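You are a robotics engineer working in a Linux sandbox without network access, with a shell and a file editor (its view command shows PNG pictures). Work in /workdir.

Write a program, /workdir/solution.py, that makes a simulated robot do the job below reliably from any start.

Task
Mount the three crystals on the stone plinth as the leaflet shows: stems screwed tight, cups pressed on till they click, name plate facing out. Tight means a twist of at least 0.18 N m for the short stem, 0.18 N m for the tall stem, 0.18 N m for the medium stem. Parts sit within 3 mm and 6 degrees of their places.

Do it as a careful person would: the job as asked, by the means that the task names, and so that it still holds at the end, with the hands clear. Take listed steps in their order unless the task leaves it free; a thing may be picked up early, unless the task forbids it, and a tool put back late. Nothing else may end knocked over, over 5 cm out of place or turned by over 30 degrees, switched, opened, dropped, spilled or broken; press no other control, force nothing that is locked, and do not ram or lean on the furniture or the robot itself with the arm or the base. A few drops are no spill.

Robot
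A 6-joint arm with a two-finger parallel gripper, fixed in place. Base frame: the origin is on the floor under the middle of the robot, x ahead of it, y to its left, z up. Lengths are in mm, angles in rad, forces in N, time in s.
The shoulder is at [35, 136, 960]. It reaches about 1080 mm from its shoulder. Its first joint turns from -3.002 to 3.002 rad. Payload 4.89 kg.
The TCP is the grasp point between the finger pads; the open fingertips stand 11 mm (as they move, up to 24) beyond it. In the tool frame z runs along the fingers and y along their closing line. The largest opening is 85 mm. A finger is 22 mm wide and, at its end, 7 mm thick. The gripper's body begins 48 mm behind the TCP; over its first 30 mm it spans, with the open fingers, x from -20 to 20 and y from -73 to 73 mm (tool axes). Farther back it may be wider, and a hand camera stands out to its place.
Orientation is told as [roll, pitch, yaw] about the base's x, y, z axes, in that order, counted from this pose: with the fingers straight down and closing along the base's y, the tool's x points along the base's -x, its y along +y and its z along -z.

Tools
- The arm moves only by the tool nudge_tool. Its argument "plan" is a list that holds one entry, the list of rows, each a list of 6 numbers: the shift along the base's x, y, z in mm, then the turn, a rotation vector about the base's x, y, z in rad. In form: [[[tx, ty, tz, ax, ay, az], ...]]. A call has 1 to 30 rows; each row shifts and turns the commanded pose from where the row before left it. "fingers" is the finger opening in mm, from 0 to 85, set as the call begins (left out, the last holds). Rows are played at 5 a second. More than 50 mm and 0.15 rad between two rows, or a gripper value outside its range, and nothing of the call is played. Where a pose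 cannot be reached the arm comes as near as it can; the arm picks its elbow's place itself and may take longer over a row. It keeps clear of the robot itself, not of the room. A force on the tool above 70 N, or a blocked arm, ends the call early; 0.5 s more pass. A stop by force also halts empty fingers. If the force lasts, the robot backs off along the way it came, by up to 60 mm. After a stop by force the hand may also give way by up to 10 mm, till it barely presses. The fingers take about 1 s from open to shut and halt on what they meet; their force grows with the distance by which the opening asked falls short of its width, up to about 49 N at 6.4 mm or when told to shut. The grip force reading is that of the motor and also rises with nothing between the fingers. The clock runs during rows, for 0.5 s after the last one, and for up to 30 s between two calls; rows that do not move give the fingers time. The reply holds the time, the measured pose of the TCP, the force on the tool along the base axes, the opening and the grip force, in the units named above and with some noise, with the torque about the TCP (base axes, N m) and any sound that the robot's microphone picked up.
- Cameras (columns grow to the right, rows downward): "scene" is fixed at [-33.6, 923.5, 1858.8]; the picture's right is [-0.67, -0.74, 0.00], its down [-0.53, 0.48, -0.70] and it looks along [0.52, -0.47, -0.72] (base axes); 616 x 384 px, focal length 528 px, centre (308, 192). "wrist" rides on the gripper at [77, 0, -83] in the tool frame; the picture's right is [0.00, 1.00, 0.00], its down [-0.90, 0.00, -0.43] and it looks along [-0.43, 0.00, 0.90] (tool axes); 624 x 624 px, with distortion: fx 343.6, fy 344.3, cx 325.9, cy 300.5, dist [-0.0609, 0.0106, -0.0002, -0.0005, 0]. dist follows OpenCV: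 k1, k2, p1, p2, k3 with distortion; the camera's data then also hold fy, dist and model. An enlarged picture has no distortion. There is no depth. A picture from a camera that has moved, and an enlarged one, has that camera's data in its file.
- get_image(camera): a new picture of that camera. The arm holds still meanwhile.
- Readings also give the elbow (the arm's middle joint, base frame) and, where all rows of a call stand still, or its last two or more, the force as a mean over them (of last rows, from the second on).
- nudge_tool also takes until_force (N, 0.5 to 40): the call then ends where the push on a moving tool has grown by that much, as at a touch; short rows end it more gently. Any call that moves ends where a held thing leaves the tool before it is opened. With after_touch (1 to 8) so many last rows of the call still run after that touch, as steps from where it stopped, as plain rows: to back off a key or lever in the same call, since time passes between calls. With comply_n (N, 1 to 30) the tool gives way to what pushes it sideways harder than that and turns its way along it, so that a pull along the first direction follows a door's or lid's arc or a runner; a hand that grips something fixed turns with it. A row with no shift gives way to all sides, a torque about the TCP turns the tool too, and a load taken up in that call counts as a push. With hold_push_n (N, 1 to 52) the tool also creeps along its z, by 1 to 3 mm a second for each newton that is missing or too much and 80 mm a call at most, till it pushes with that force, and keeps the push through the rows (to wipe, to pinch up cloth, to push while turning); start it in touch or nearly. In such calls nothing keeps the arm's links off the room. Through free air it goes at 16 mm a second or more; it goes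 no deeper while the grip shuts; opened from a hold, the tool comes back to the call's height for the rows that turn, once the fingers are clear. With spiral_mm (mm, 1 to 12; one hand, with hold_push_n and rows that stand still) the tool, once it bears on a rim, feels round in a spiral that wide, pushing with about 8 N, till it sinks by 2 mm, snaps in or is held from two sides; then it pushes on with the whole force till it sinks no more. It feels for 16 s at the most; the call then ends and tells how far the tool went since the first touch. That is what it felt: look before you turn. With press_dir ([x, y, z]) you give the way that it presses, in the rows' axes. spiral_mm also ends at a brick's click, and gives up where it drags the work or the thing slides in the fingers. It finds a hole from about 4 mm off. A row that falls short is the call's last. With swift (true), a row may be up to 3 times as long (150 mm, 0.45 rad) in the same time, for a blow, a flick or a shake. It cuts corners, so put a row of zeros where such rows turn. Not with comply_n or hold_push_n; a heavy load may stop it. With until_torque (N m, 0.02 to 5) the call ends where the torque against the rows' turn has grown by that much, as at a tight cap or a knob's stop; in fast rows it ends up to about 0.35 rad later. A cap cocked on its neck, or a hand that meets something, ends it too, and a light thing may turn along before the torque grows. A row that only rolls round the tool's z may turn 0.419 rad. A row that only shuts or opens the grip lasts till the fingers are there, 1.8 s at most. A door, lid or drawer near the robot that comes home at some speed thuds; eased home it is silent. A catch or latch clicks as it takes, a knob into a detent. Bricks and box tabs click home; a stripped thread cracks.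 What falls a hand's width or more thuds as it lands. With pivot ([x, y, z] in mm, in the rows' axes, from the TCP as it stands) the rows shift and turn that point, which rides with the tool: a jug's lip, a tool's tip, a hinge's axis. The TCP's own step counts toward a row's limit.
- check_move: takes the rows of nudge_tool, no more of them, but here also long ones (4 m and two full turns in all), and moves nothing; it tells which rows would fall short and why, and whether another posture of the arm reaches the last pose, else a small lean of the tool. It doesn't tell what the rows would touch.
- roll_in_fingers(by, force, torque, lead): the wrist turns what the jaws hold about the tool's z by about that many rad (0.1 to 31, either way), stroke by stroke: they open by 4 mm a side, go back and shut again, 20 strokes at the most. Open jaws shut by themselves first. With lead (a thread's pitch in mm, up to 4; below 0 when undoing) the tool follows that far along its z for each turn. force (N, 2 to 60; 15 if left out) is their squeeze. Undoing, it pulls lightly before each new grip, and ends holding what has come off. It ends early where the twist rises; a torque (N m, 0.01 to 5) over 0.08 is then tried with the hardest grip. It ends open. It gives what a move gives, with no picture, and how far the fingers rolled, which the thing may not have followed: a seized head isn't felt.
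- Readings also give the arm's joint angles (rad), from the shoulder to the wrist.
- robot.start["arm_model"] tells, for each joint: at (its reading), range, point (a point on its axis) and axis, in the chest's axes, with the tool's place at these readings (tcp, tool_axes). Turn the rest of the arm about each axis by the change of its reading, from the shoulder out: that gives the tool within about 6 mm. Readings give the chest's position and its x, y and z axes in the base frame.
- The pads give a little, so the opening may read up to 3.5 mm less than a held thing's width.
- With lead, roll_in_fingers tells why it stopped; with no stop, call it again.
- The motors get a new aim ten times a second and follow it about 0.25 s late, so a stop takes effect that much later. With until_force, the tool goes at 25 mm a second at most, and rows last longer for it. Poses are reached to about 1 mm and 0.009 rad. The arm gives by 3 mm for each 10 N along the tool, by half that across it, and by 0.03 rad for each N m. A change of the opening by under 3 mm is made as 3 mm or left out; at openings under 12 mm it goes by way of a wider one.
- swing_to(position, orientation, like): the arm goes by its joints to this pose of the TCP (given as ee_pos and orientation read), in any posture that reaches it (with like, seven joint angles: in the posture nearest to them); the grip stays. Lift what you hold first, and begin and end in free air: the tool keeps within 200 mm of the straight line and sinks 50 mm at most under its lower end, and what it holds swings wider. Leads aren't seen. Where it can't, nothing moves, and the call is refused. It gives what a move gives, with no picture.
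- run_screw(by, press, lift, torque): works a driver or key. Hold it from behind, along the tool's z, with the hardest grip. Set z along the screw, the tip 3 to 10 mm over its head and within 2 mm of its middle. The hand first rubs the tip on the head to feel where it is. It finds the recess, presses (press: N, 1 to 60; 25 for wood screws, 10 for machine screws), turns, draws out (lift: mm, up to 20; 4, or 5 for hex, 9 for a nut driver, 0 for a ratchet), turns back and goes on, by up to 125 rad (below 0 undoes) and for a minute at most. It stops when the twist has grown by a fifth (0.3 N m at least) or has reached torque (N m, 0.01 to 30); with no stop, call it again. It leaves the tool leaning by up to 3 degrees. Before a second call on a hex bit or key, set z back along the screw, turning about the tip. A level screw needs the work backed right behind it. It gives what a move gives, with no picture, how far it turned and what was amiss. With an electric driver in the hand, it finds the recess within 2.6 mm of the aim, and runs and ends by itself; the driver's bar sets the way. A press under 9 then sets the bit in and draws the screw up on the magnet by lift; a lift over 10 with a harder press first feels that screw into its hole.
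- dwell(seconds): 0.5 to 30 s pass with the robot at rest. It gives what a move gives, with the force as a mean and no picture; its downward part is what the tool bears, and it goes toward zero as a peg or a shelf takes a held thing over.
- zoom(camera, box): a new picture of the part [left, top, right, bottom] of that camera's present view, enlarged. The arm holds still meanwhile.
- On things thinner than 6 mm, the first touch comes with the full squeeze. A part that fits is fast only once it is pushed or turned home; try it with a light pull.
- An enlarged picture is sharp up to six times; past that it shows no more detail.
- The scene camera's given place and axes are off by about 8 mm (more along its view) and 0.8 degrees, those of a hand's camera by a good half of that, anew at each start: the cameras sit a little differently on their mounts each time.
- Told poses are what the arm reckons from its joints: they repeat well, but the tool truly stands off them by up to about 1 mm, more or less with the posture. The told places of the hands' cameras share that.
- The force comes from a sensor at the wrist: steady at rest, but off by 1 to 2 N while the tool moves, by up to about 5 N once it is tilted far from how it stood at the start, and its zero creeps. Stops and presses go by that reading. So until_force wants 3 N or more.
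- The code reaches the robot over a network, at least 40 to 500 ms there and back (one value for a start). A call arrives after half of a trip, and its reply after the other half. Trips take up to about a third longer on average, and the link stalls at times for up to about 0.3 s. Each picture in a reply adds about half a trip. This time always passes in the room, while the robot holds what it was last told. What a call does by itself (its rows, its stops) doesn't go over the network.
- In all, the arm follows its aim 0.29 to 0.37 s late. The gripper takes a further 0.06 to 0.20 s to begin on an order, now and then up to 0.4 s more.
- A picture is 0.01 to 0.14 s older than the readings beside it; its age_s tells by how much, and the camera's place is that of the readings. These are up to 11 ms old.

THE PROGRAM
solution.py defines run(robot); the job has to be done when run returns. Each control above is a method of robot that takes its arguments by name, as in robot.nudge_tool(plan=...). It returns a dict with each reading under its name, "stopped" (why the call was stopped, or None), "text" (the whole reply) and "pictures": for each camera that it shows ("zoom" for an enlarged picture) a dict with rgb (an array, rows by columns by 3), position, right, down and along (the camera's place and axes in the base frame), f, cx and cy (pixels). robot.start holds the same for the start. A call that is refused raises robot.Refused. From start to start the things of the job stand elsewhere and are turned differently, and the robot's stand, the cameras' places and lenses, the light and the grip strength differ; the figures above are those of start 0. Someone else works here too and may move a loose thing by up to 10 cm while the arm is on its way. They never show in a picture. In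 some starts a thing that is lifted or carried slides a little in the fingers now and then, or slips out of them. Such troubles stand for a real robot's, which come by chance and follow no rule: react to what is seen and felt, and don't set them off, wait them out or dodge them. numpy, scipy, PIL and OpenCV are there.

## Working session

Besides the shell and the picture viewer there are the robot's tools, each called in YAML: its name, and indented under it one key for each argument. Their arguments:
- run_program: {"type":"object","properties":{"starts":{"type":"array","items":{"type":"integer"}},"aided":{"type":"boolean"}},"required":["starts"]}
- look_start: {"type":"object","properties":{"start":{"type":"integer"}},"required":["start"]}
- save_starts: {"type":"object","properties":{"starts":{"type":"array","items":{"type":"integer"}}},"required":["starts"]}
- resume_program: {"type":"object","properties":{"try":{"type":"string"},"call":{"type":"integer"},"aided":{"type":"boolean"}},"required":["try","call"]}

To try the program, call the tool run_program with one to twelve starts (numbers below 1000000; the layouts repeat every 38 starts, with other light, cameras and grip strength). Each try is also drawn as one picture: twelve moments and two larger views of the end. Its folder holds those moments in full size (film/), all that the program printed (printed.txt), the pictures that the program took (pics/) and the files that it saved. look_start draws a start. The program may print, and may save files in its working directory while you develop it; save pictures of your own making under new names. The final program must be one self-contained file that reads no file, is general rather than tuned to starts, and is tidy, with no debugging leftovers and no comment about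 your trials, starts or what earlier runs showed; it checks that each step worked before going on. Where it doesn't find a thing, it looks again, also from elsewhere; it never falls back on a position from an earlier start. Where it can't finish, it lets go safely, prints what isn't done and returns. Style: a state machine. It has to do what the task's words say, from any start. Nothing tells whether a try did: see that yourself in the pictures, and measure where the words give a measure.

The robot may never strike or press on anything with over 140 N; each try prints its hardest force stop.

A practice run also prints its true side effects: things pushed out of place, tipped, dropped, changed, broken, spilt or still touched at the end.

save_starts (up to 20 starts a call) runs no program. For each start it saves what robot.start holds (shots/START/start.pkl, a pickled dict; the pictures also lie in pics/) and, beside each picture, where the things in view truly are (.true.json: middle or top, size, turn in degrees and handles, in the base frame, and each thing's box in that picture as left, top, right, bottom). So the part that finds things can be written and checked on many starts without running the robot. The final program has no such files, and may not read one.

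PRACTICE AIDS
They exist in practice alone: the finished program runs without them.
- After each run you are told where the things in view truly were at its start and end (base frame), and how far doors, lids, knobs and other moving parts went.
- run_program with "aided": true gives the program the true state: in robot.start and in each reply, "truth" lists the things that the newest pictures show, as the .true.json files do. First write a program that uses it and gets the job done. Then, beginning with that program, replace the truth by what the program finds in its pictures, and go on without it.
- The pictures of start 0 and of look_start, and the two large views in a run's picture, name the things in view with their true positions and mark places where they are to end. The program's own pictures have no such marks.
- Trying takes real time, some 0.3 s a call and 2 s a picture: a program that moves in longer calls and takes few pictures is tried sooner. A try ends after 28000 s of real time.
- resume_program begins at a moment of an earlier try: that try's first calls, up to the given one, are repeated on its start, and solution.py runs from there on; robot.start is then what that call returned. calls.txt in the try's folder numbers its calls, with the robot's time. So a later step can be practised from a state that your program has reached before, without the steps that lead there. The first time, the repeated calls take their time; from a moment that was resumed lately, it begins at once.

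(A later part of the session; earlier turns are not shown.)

View /workdir/pics/m.png

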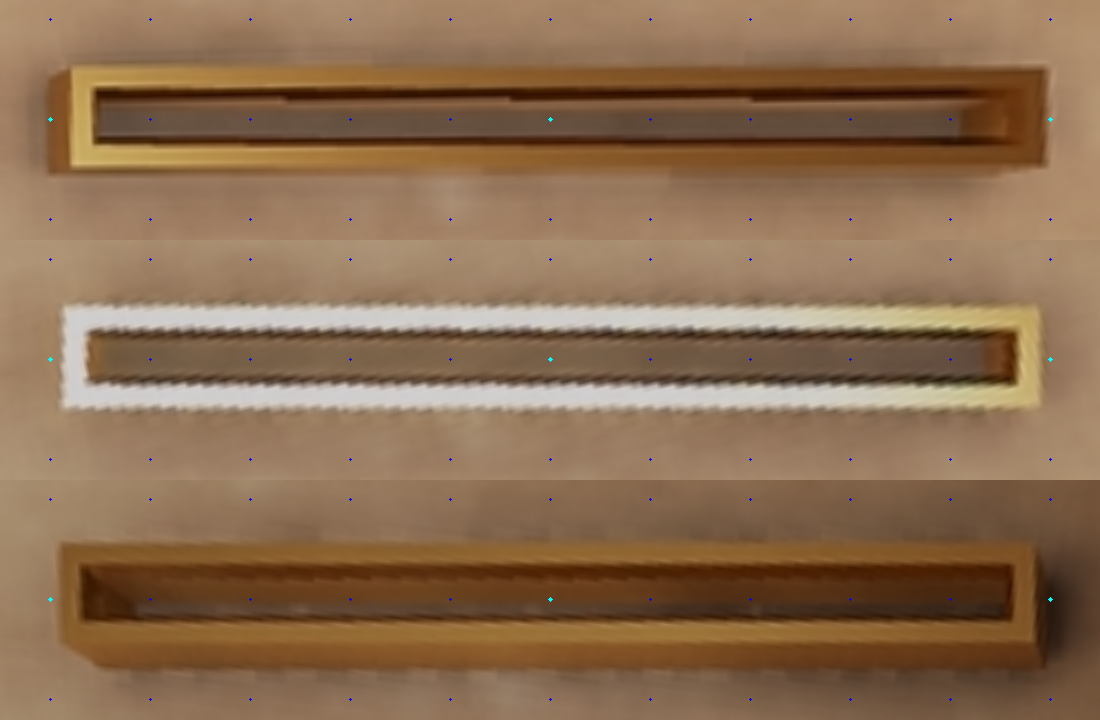

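```bash
cd /workdir && ls && wc -l src/*.py dev/*.py *.py && cat src/a_*.py src/b_*.py
```

```text
dev
lg.sh
mont.py
pics
runs
scenes
shots
solution.py
src
start0
tr.py
   166 src/a_geometry.py
   303 src/b_shapes.py
   305 src/c_vision.py
   155 src/d_scene.py
   161 src/e_arm.py
   270 src/f_survey.py
   177 src/g_planner.py
   103 src/h_fitter.py
    54 dev/base.py
    11 dev/c1.py
    10 dev/c2.py
    18 dev/e1.py
    15 dev/e2.py
    12 dev/e3.py
    39 dev/e3lib.py
     6 dev/e4.py
    18 dev/e5.py
     6 dev/e6.py
    34 dev/logger.py
     9 dev/m3.py
    66 dev/meas.py
    14 dev/meas2.py
     8 dev/o1.py
    24 dev/o2.py
    10 dev/o3.py
    16 dev/o4.py
    18 dev/o5.py
    13 dev/o6.py
    54 dev/off.py
     8 dev/p1.py
    19 dev/p2.py
    22 dev/spread.py
    25 dev/state.py
    14 mont.py
  1719 solution.py
     6 tr.py
  3908 total
"""Mounts three crystals on a stone plinth, as the leaflet shows.

The hand camera is calibrated on the plinth, and every thing is found by fitting its
known outline to several pictures. Grips and paths are planned against a model of what
was seen. A state machine (class Job) takes the steps of the leaflet in their order.
Lengths are in mm, angles in rad, forces in N.
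"""
import collections
import functools
import itertools

import cv2
import numpy as np
from scipy import ndimage
from scipy.spatial.transform import Rotation

X, Y, Z = np.eye(3)
FINGERS_DOWN = np.diag([-1.0, 1.0, -1.0])


class Trouble(Exception):
    """A step did not work; it may be tried again."""


class Slipped(Trouble):
    """The held thing has left the fingers."""


# ---------------------------------------------------------------- geometry

def unit(v):
    return v / (np.linalg.norm(v, axis=-1, keepdims=True) + 1e-12)


def turn(vector):
    """Rotation matrix of a rotation vector."""
    return cv2.Rodrigues(np.asarray(vector, float))[0]


def turn_vector(matrix):
    return Rotation.from_matrix(matrix).as_rotvec()


def angle_between(a, b):
    return float(np.arccos(np.clip(unit(a) @ unit(b), -1, 1)))


def wrapped(angle, period=2 * np.pi):
    return (angle + period / 2) % period - period / 2


def heading(yaw):
    return np.array([np.cos(yaw), np.sin(yaw), 0.0])


def yaw_of(v):
    return float(np.arctan2(v[1], v[0]))


def turn_onto(a, b):
    """The shortest rotation that takes direction a to direction b."""
    return turn(unit(np.cross(a, b)) * angle_between(a, b))


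class Pose:
    """A place p and axes R (as columns). pose @ other chains two poses."""

    def __init__(self, p=(0, 0, 0), R=np.eye(3)):
        self.p = np.array(p, float)
        self.R = np.array(R, float)

    def __matmul__(self, other):
        return Pose(self.at(other.p), self.R @ other.R)

    def inverse(self):
        return Pose(-self.p @ self.R, self.R.T)

    def at(self, local):
        return np.asarray(local) @ self.R.T + self.p

    def local(self, points):
        return (np.asarray(points) - self.p) @ self.R

    def shifted(self, by):
        return Pose(self.p + by, self.R)

    def turned(self, matrix, about):
        return Pose(about + matrix @ (self.p - about), matrix @ self.R)

    @property
    def axis(self):
        return self.R[:, 2]


def level_pose(p, yaw):
    return Pose(p, turn(yaw * Z))


class Kinematics:
    """Closed-form joint angles for the elbow-up posture, with lengths from the arm model."""

    def __init__(self, start):
        model = start["arm_model"]
        used = [0, 1, 3, 4, 5, 6]
        point = np.array(model["point"])[used]
        axis = np.array(model["axis"])[used]
        self.limits = np.array(model["range"])[used]
        self.base = point[0] + start["chest position"]
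        self.upper = np.linalg.norm(np.cross(point[2] - point[1], axis[1]))
        self.fore = np.linalg.norm(np.cross(point[3] - point[2], axis[1]))
        self.aside = (point[4] - point[0]) @ axis[1]
        self.wrist = abs((point[5] - point[4]) @ axis[4])
        self.hand = (np.array(model["tcp"]) - point[4]) @ axis[5]

    def joints(self, tool):
        """The six joint angles, or None out of reach."""
        w = tool.p - self.hand * tool.axis - self.base
        radius = np.hypot(w[0], w[1])
        if radius < 1.5 * self.aside:
            return None
        swing = yaw_of(w) - np.arcsin(self.aside / radius)
        m = turn(-swing * Z) @ tool.R @ FINGERS_DOWN
        pitch = np.arctan2(m[0, 2], m[2, 2])
        out = w @ heading(swing) - self.wrist * np.cos(pitch)
        up = w[2] + self.wrist * np.sin(pitch)
        bend = (out ** 2 + up ** 2 - self.upper ** 2 - self.fore ** 2) / (2 * self.upper * self.fore)
        if abs(bend) > 1:
            return None
        elbow = np.arccos(bend)
        lift = np.arctan2(out, up) - np.arctan2(self.fore * np.sin(elbow), self.upper + self.fore * bend)
        return np.array([swing, lift, elbow, lift + elbow - pitch,
                         np.pi / 2 + np.arcsin(np.clip(m[1, 2], -1, 1)), -np.arctan2(m[1, 0], m[1, 1])])

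    def easy_joints(self, tool, spare=1.0):
        """The joint angles if they keep away from limits and singular postures, else None."""
        q = self.joints(tool)
        if q is None or abs(q[4] - np.pi / 2) > 1.4 - 0.15 * spare:
            return None
        margin = spare * np.array([0.1, 0.1, 0.3, 0.15, 0.1, 0.1])
        return q if np.all((q > self.limits[:, 0] + margin) & (q < self.limits[:, 1] - margin)) else None

    @staticmethod
    def wrist_angles(q):
        """The hand's pitch, side lean and spin relative to the arm's plane."""
        return np.array([q[1] + q[2] - q[3], np.pi / 2 - q[4], -q[5]])

    def posed(self, point, wrist, local=(0, 0, 0)):
        """The tool pose with these wrist angles that puts a point of the tool frame at point."""
        R = turn(wrist[0] * Y) @ turn(wrist[1] * X) @ turn(wrist[2] * Z) @ FINGERS_DOWN
        aside = self.aside + R[1] @ (self.hand * Z + local)
        away = point - self.base
        R = turn((yaw_of(away) - np.arcsin(np.clip(aside / np.hypot(*away[:2]), -1, 1))) * Z) @ R
        return Pose(point - R @ local, R)

    def link_balls(self, q):
        """Balls (x, y, z, radius) that cover the forearm and the wrist."""
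        frame = level_pose(self.base, q[0])
        elbow = self.upper * np.array([np.sin(q[1]), 0, np.cos(q[1])])
        wrist = elbow + self.fore * np.array([np.sin(q[1] + q[2]), 0, np.cos(q[1] + q[2])])
        onward = turn((q[1] + q[2] - q[3]) * Y)[:, 0]
        centres = [wrist + t * (elbow - wrist) for t in np.linspace(0, 1, 8)]
        centres += [wrist + y * Y for y in (-20, 45, 90, self.aside)]
        centres += [wrist + self.aside * Y + t * onward for t in (-25, 50)]
        return np.column_stack([frame.at(centres), np.full(len(centres), 48.0)])


# ---------------------------------------------------------------- shapes
# An outline is an array of rows (point, tangent, weight) in the thing's own frame.
# A solid is a row (centre, half sizes, 1 for an upright cylinder or 0 for a box).

def line(a, b, step, weight=1.0):
    a, b = np.array(a, float), np.array(b, float)
    length = np.linalg.norm(b - a)
    n = max(1, round(length / step))
    t = (np.arange(n)[:, None] + 0.5) / n
    return np.column_stack([a + t * (b - a), np.tile([*unit(b - a), weight * length / (n * step)], (n, 1))])


def loop(corners, step):
    return np.vstack([line(a, b, step) for a, b in zip(corners, corners[1:] + corners[:1])])


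def rectangle(hx, hy, z, step, y=0.0):
    return loop([(-hx, y - hy, z), (hx, y - hy, z), (hx, y + hy, z), (-hx, y + hy, z)], step)


def circle(centre, radius, step):
    n = max(8, round(2 * np.pi * radius / step))
    a = (np.arange(n) + 0.5) * 2 * np.pi / n
    out = np.column_stack([np.cos(a), np.sin(a), np.zeros(n)])
    return np.column_stack([np.add(centre, radius * out), np.cross(Z, out), np.ones(n)])


def box(hx, hy, z0, z1, x=0.0, y=0.0):
    return [x, y, (z0 + z1) / 2, hx, hy, (z1 - z0) / 2, 0]


def cylinder(radius, z0, z1, x=0.0, y=0.0):
    return [x, y, (z0 + z1) / 2, radius, radius, (z1 - z0) / 2, 1]


class Flat:
    """A thing that stands level and shows the same edges from anywhere above."""

    def __init__(self, edges, solids, colour, patch):
        self.edges = np.vstack(edges)
        self.solids = np.array(solids, float)
        self.colour = colour
        self.patch = np.array(patch, float)
        self.middle = self.patch.mean(0)
        self.size = np.linalg.norm(self.edges[:, :3] - self.middle, axis=1).max()

    def outline(self, eye):
        return self.edges


class Turned:
    """A solid of revolution about z, given by its profile (radius, height) from the foot up."""

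    STEP = 1.6
    symmetry = None

    def __init__(self, profile, solids, colour):
        self.profile = np.array(profile, float)
        self.solids = np.array(solids, float)
        self.colour = colour
        self.radius, self.height = self.profile.max(0)
        self.middle = self.height / 2 * Z
        self.size = np.hypot(self.radius, self.height / 2)
        section = np.zeros((int(4 * self.height) + 9, int(8 * self.radius) + 17), np.uint8)
        self._middle = section.shape[1] // 2
        both = np.vstack([self.profile, self.profile[::-1] * [-1, 1]])
        cv2.fillPoly(section, [np.rint(4 * both + [self._middle, 4]).astype(np.int32)], 1)
        self._section = cv2.erode(section, np.ones((5, 5), np.uint8))
        cloud = np.random.default_rng(0).uniform([-self.radius, -self.radius, 0],
                                                 [self.radius, self.radius, self.height], (900, 3))
        self.patch = cloud[self._inside(cloud)][:120]
        self._cache = {}

    def _inside(self, points):
        rows, columns = self._section.shape
        r = np.rint(4 * np.hypot(points[..., 0], points[..., 1])).astype(int) + self._middle
        z = np.rint(4 * points[..., 2]).astype(int) + 4
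        return self._section[np.clip(z, 0, rows - 1), np.minimum(r, columns - 1)] > 0

    def unhidden(self, edges, eye):
        ray = unit(eye - edges[:, :3])[:, None] * np.arange(1.0, 70.0, 0.8)[:, None]
        return edges[~self._inside(edges[:, None, :3] + ray).any(1)]

    def _outline_from(self, eye):
        """Silhouettes and creases for an eye in the x-z plane."""
        normals = unit(np.diff(self.profile, axis=0))[:, ::-1] * [1, -1]
        pieces = []
        for k, (nr, nz) in enumerate(normals):
            (r0, z0), (r1, z1) = self.profile[k:k + 2]
            c = (nr * r0 - nz * (eye[2] - z0)) / (nr * eye[0] + 1e-9)
            if abs(c) < 1:
                for s in np.sqrt(1 - c * c) * np.array([-1, 1]):
                    pieces.append(line((r0 * c, r0 * s, z0), (r1 * c, r1 * s, z1), self.STEP))
            if k > 0:
                ring = circle((0, 0, z0), r0, self.STEP)
                sight = np.column_stack([eye[0] * ring[:, 0] / r0 - r0, np.full(len(ring), eye[2] - z0)])
                faces = (sight @ normals[k - 1:k + 1].T > 0).sum(1)
                crease = 0.35 if normals[k - 1] @ normals[k] < 0.8 else 0.0
                ring[:, 6] = np.array([0.0, 1.0, crease])[faces]
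                pieces.append(ring[ring[:, 6] > 0])
        return self.unhidden(np.vstack(pieces), eye)

    def outline(self, eye):
        middle = self.height / 2 * Z
        key = round(angle_between(eye - middle, Z) / 0.04), round(2 * np.log2(np.linalg.norm(eye - middle)))
        if key not in self._cache:
            self._cache[key] = self._outline_from(middle + 2 ** (key[1] / 2) * turn(0.04 * key[0] * Y)[:, 2])
        edges, spin = self._cache[key], turn(-yaw_of(eye) * Z)
        return np.column_stack([edges[:, :3] @ spin, edges[:, 3:6] @ spin, edges[:, 6]])


class Ball(Turned):
    def __init__(self, radius, colour):
        a = np.linspace(0, np.pi, 13)
        super().__init__(radius * np.column_stack([np.sin(a), 1 - np.cos(a)]),
                         [cylinder(radius, 0.3 * radius, 1.7 * radius), cylinder(0.7 * radius, 0, 2 * radius)], colour)

    def outline(self, eye):
        sight = eye - self.radius * Z
        near = self.radius ** 2 / np.linalg.norm(sight)
        ring = circle((0, 0, near), np.sqrt(self.radius ** 2 - near ** 2), self.STEP)
        R = turn_onto(Z, sight)
        return np.column_stack([ring[:, :3] @ R.T + self.radius * Z, ring[:, 3:6] @ R.T, ring[:, 6]])


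class Clawed(Turned):
    """A cup with six prongs, one of them toward its x."""

    symmetry = np.pi / 3

    def outline(self, eye):
        prongs = []
        for out in map(heading, np.arange(6) * self.symmetry):
            a, b = 20.5 * out + 23.5 * Z, 26.3 * out + 33.5 * Z
            side = 1.3 * unit(np.cross(b - a, eye - a))
            prongs += [line(a + side, b + side, 2.3, 1.3), line(a - side, b - side, 2.3, 1.3)]
        return np.vstack([super().outline(eye), self.unhidden(np.vstack(prongs), eye)])


class Pointed(Turned):
    """A six-sided prism with a point, one corner toward its x."""

    symmetry = np.pi / 3

    def __init__(self, radius, shoulder, height, colour):
        super().__init__([(0, 0), (0.9 * radius, 0), (0.9 * radius, shoulder), (0, height)],
                         [cylinder(0.95 * radius, 0, shoulder + 5), cylinder(0.6 * radius, shoulder, height)], colour)
        low = [radius * heading(k * self.symmetry) for k in range(6)]
        high = [p + shoulder * Z for p in low]
        wall = [heading((k - 0.5) * self.symmetry) for k in range(6)]
        roof = [np.cross(high[k] - high[k - 1], height * Z - high[k]) for k in range(6)]
        edges, faces = [], []
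        for k in range(6):
            for a, b, pair in ((low[k - 1], low[k], (-Z, wall[k])), (high[k - 1], high[k], (wall[k], roof[k])),
                               (low[k - 1], high[k - 1], (wall[k - 1], wall[k])),
                               (high[k - 1], height * Z, (roof[k - 1], roof[k]))):
                edges.append(line(a, b, self.STEP))
                faces += [pair] * len(edges[-1])
        self._edges, self._faces = np.vstack(edges), np.array(faces)

    def outline(self, eye):
        edges = self._edges.copy()
        faces = (np.einsum("nij,nj->ni", self._faces, eye - edges[:, :3]) > 0).sum(1)
        edges[:, 6] *= np.array([0.0, 1.0, 0.3])[faces]
        return edges[faces > 0]


def stem(length):
    top = length - 9
    return Turned([(0, 0), (14.5, 0), (14.5, 14), (7, 19), (7, top - 21.5), (12.5, top - 18), (12.5, top - 7),
                   (7.2, top - 4), (8, top), (4, top), (4, length - 1.5), (2.8, length), (0, length)],
                  [cylinder(14.5, 0, 15), cylinder(11, 15, 18), cylinder(7.5, 0, top),
                   cylinder(12.5, top - 19.5, top - 5.5), cylinder(4, top, length)], "brass")


def cup(radius, height, kind=Turned, more=()):
    return kind([(0, 0), (8, 0), (8, 9.5), (radius, 9.5), (radius, height), (radius - 2, height),
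                 (radius - 2, CUP_FLOOR), (0, CUP_FLOOR)],
                [cylinder(8, 0, 10), cylinder(radius, 9.5, height), *more], "brass")


def sheet(hx, hy, z):
    return [(x, y, z) for x in np.linspace(-hx, hx, 8) for y in np.linspace(-hy, hy, 5)]


BENCH_HEIGHT = 740.0  # the usual height of a bench; the calibration measures the true one
PLINTH_TOP, STUD_TOP, STUD_Y, STUD_PITCH = 34.0, 49.0, 14.8, 80.0
SLOT_Y, SLOT_TOP = -35.2, 42.0
PLATE_THICKNESS, BOARD_TOP, REST_TOP, CUP_FLOOR, PIN_LENGTH = 5.0, 10.0, 19.0, 14.0, 9.0
STUDS = (-STUD_PITCH, 0.0, STUD_PITCH)
HOLDER_Y = 75.0
HOLDER = Pose((0, HOLDER_Y, BOARD_TOP))
HALF_TURN = level_pose((0, 0, 0), np.pi)
STEMS = ("short stem", "tall stem", "medium stem")
CUPS = ("claw cup", "deep cup", "wide cup")
CRYSTALS = ("rose quartz ball", "amethyst point", "selenite tower")
TOPS = {"peg board": BOARD_TOP, "crystal board": BOARD_TOP, "plate rest": BOARD_TOP, "plinth": PLINTH_TOP + 3}
PEGS = list(itertools.product((-35, 35), (-65, 0, 65)))
RINGS = [(0, 9, 24), (-35, -60, 18), (35, -60, 18)]
LEAFLET = Flat([loop([(-210, -96, 3), (210, -96, 3), (210, 54, 265), (-210, 54, 265)], 10)],
               [box(210, 96 - 4.7 * k, 0, 16.6 * (k + 1), y=4.7 * k) for k in range(16)], "white",
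               [(x, 75 * t - 21, 134 + 131 * t) for x, t, _ in sheet(195, 0.9, 0)])

SHAPES = {
    "plinth": Flat([rectangle(130, 50, PLINTH_TOP, 4), rectangle(49.5, 5, SLOT_TOP, 4, SLOT_Y)]
                   + [circle((x, STUD_Y, STUD_TOP), 3.3, 2) for x in STUDS],
                   [box(130, 50, 0, PLINTH_TOP), box(49.5, 5, 0, SLOT_TOP, y=SLOT_Y)]
                   + [cylinder(4, 0, STUD_TOP, x, STUD_Y) for x in STUDS], "stone", sheet(120, 42, PLINTH_TOP)),
    "leaflet": LEAFLET,
    "other leaflet": LEAFLET,
    "peg board": Flat([rectangle(70, 100, BOARD_TOP, 5)] + [circle((x, y, 19), 4, 3) for x, y in PEGS],
                      [box(70, 100, 0, BOARD_TOP)] + [cylinder(4.5, 0, 19, x, y) for x, y in PEGS],
                      "wood", sheet(62, 92, BOARD_TOP)),
    "crystal board": Flat([rectangle(70, 100, BOARD_TOP, 5), rectangle(45, 1.5, 40, 5, HOLDER_Y)]
                          + [circle((x, y, 18), r - 3, 5) for x, y, r in RINGS],
                          [box(70, 100, 0, BOARD_TOP), box(50, 5.5, 0, 18, y=HOLDER_Y)]
                          + [cylinder(r, 0, 18, x, y) for x, y, r in RINGS], "wood", sheet(62, 62, BOARD_TOP)),
    "plate rest": Flat([rectangle(85, 30, 9, 5)], [box(85, 30, 0, 10)] + [box(5, 30, 0, REST_TOP, x) for x in (-55, 55)],
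                       "wood", sheet(80, 25, 9)),
    "step plate": Flat([rectangle(110, 22, PLATE_THICKNESS, 4)]
                       + [circle((x, 0, PLATE_THICKNESS), 4.8, 2) for x in STUDS],
                       [box(110, 22, 0, PLATE_THICKNESS)], "brass", sheet(104, 17, PLATE_THICKNESS)),
    "name plate": Flat([rectangle(45, 1.5, 30, 2)], [box(45, 1.5, 0, 30)], "black",
                       [(x, 0, 19 + z) for x, z, _ in sheet(42, 8, 0)]),
    "short stem": stem(54),
    "tall stem": stem(109),
    "medium stem": stem(79),
    "claw cup": cup(20, 22, Clawed, [cylinder(1.3, z - 2, z + 2, *(r * heading(k * np.pi / 3))[:2]) for k in range(6)
                                     for r, z in ((21, 24), (23.5, 28.5), (26, 32.5))]),
    "deep cup": cup(16, 32),
    "wide cup": cup(22, 21),
    "rose quartz ball": Ball(24, "pink"),
    "amethyst point": Pointed(13, 58, 76, "violet"),
    "selenite tower": Turned([(0, 0), (18, 0), (19, 1), (18.8, 30.5), (15.5, 32.5), (15, 47), (11.5, 49), (11, 59),
                              (7, 61), (6, 68.3), (0, 68.3)],
                             [cylinder(19, 0, 32), cylinder(15.5, 0, 48), cylinder(11.5, 0, 60), cylinder(7, 0, 68)],
                             "white"),
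}

# Where each part's foot belongs in the plinth's frame, in the leaflet's order.
SEATS = {"step plate": np.array([0, STUD_Y, PLINTH_TOP])}
SEATS |= {name: np.array([x, STUD_Y, PLINTH_TOP + PLATE_THICKNESS]) for name, x in zip(STEMS, STUDS)}
SEATS |= {name: SEATS[under] + (SHAPES[under].height - PIN_LENGTH) * Z for name, under in zip(CUPS, STEMS)}
SEATS |= {name: SEATS[under] + CUP_FLOOR * Z for name, under in zip(CRYSTALS, CUPS)}
SEATS["name plate"] = np.array([0, SLOT_Y, PLINTH_TOP])


# ---------------------------------------------------------------- the hand

CAMERA = Pose((77, 0, -82.1), np.array([[0, 1, 0], [-0.9028, 0, -0.43], [-0.43, 0, 0.9028]]).T)


def fingertip(gap):
    """How far the fingertips stand beyond the TCP at this opening."""
    return np.sqrt(57.5 ** 2 - (gap / 2 - 5.5) ** 2) - 33.0


@functools.lru_cache(64)
def hand_balls(gap):
    """Balls (x, y, z, radius) in the tool frame that cover the hand with a safe margin."""
    tip, half = fingertip(gap), gap / 2
    side = [(x, half + y, tip - z, 1.2) for x in (-11, -5.5, 0, 5.5, 11) for y in (0, 7.5)
            for z in (0, 6, 12, 19, 26, 33)]
    side += [(x, half + 10.5, tip - z, 5.5) for x in (-4, 4) for z in (10, 17, 24, 31, 38)]
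    side += [(x, half + y, tip - 49, 14) for x in (-6, 6) for y in (13, 22)]
    for t in (0.33, 0.67, 1.0):
        side.append((0, half + 24 + t * (35 - half), tip - 49 - t * (tip + 30), 15))
        side += [(x, 14 + (1 - t) * half, tip - 49 - t * (tip + 23), 12) for x in (-12, 12)]
    side += [(0, 18, -69, 24), (0, 35, -90, 24), (20, 20, -110, 16), (-20, 20, -110, 16)]
    middle = [(86.5, 0, -97, 26), (60, 0, -108, 19), (35, 0, -113, 19), (-40, 0, -95, 26), (-40, 0, -110, 26)]
    middle += [(0, 0, -z, 47) for z in range(130, 280, 28)]
    return np.vstack([side, np.array(side) * [1, -1, 1, 1], middle])


def hand_hulls(gap):
    """Corner points of the pieces of the hand that the camera sees."""
    tip, half = fingertip(gap), gap / 2

    def block(x, ys, zs):
        return np.array(list(itertools.product((-x, x), ys, zs)), float)

    knuckle = block(16, (half + 1, half + 31), (tip - 58, tip - 38))
    side = [block(11, (half, half + 7.5), (tip - 38, tip)), block(8, (half + 7, half + 15), (tip - 40, tip - 6)),
            np.vstack([knuckle, block(20, (5, 67), (-70, -75))])]
    return side + [hull * [1, -1, 1] for hull in side] + [block(20, (-42, 42), (-46, -75))]


def moved_balls(pose, balls):
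    return np.column_stack([pose.at(balls[:, :3]), balls[:, 3]])


@functools.cache
def skin_balls(shape):
    """Small balls all over a thing, in its own frame."""
    points = []
    for x, y, z, hx, hy, hz, is_round in shape.solids:
        for level in np.linspace(z - hz, z + hz, int(hz / 6) + 2):
            ring = circle((0, 0, level), hx, 10) if is_round else rectangle(hx, hy, level, 8)
            points.append(ring[:, :3] + [x, y, 0])
    points = np.vstack(points)
    return np.column_stack([points, np.full(len(points), 0.5)])
```

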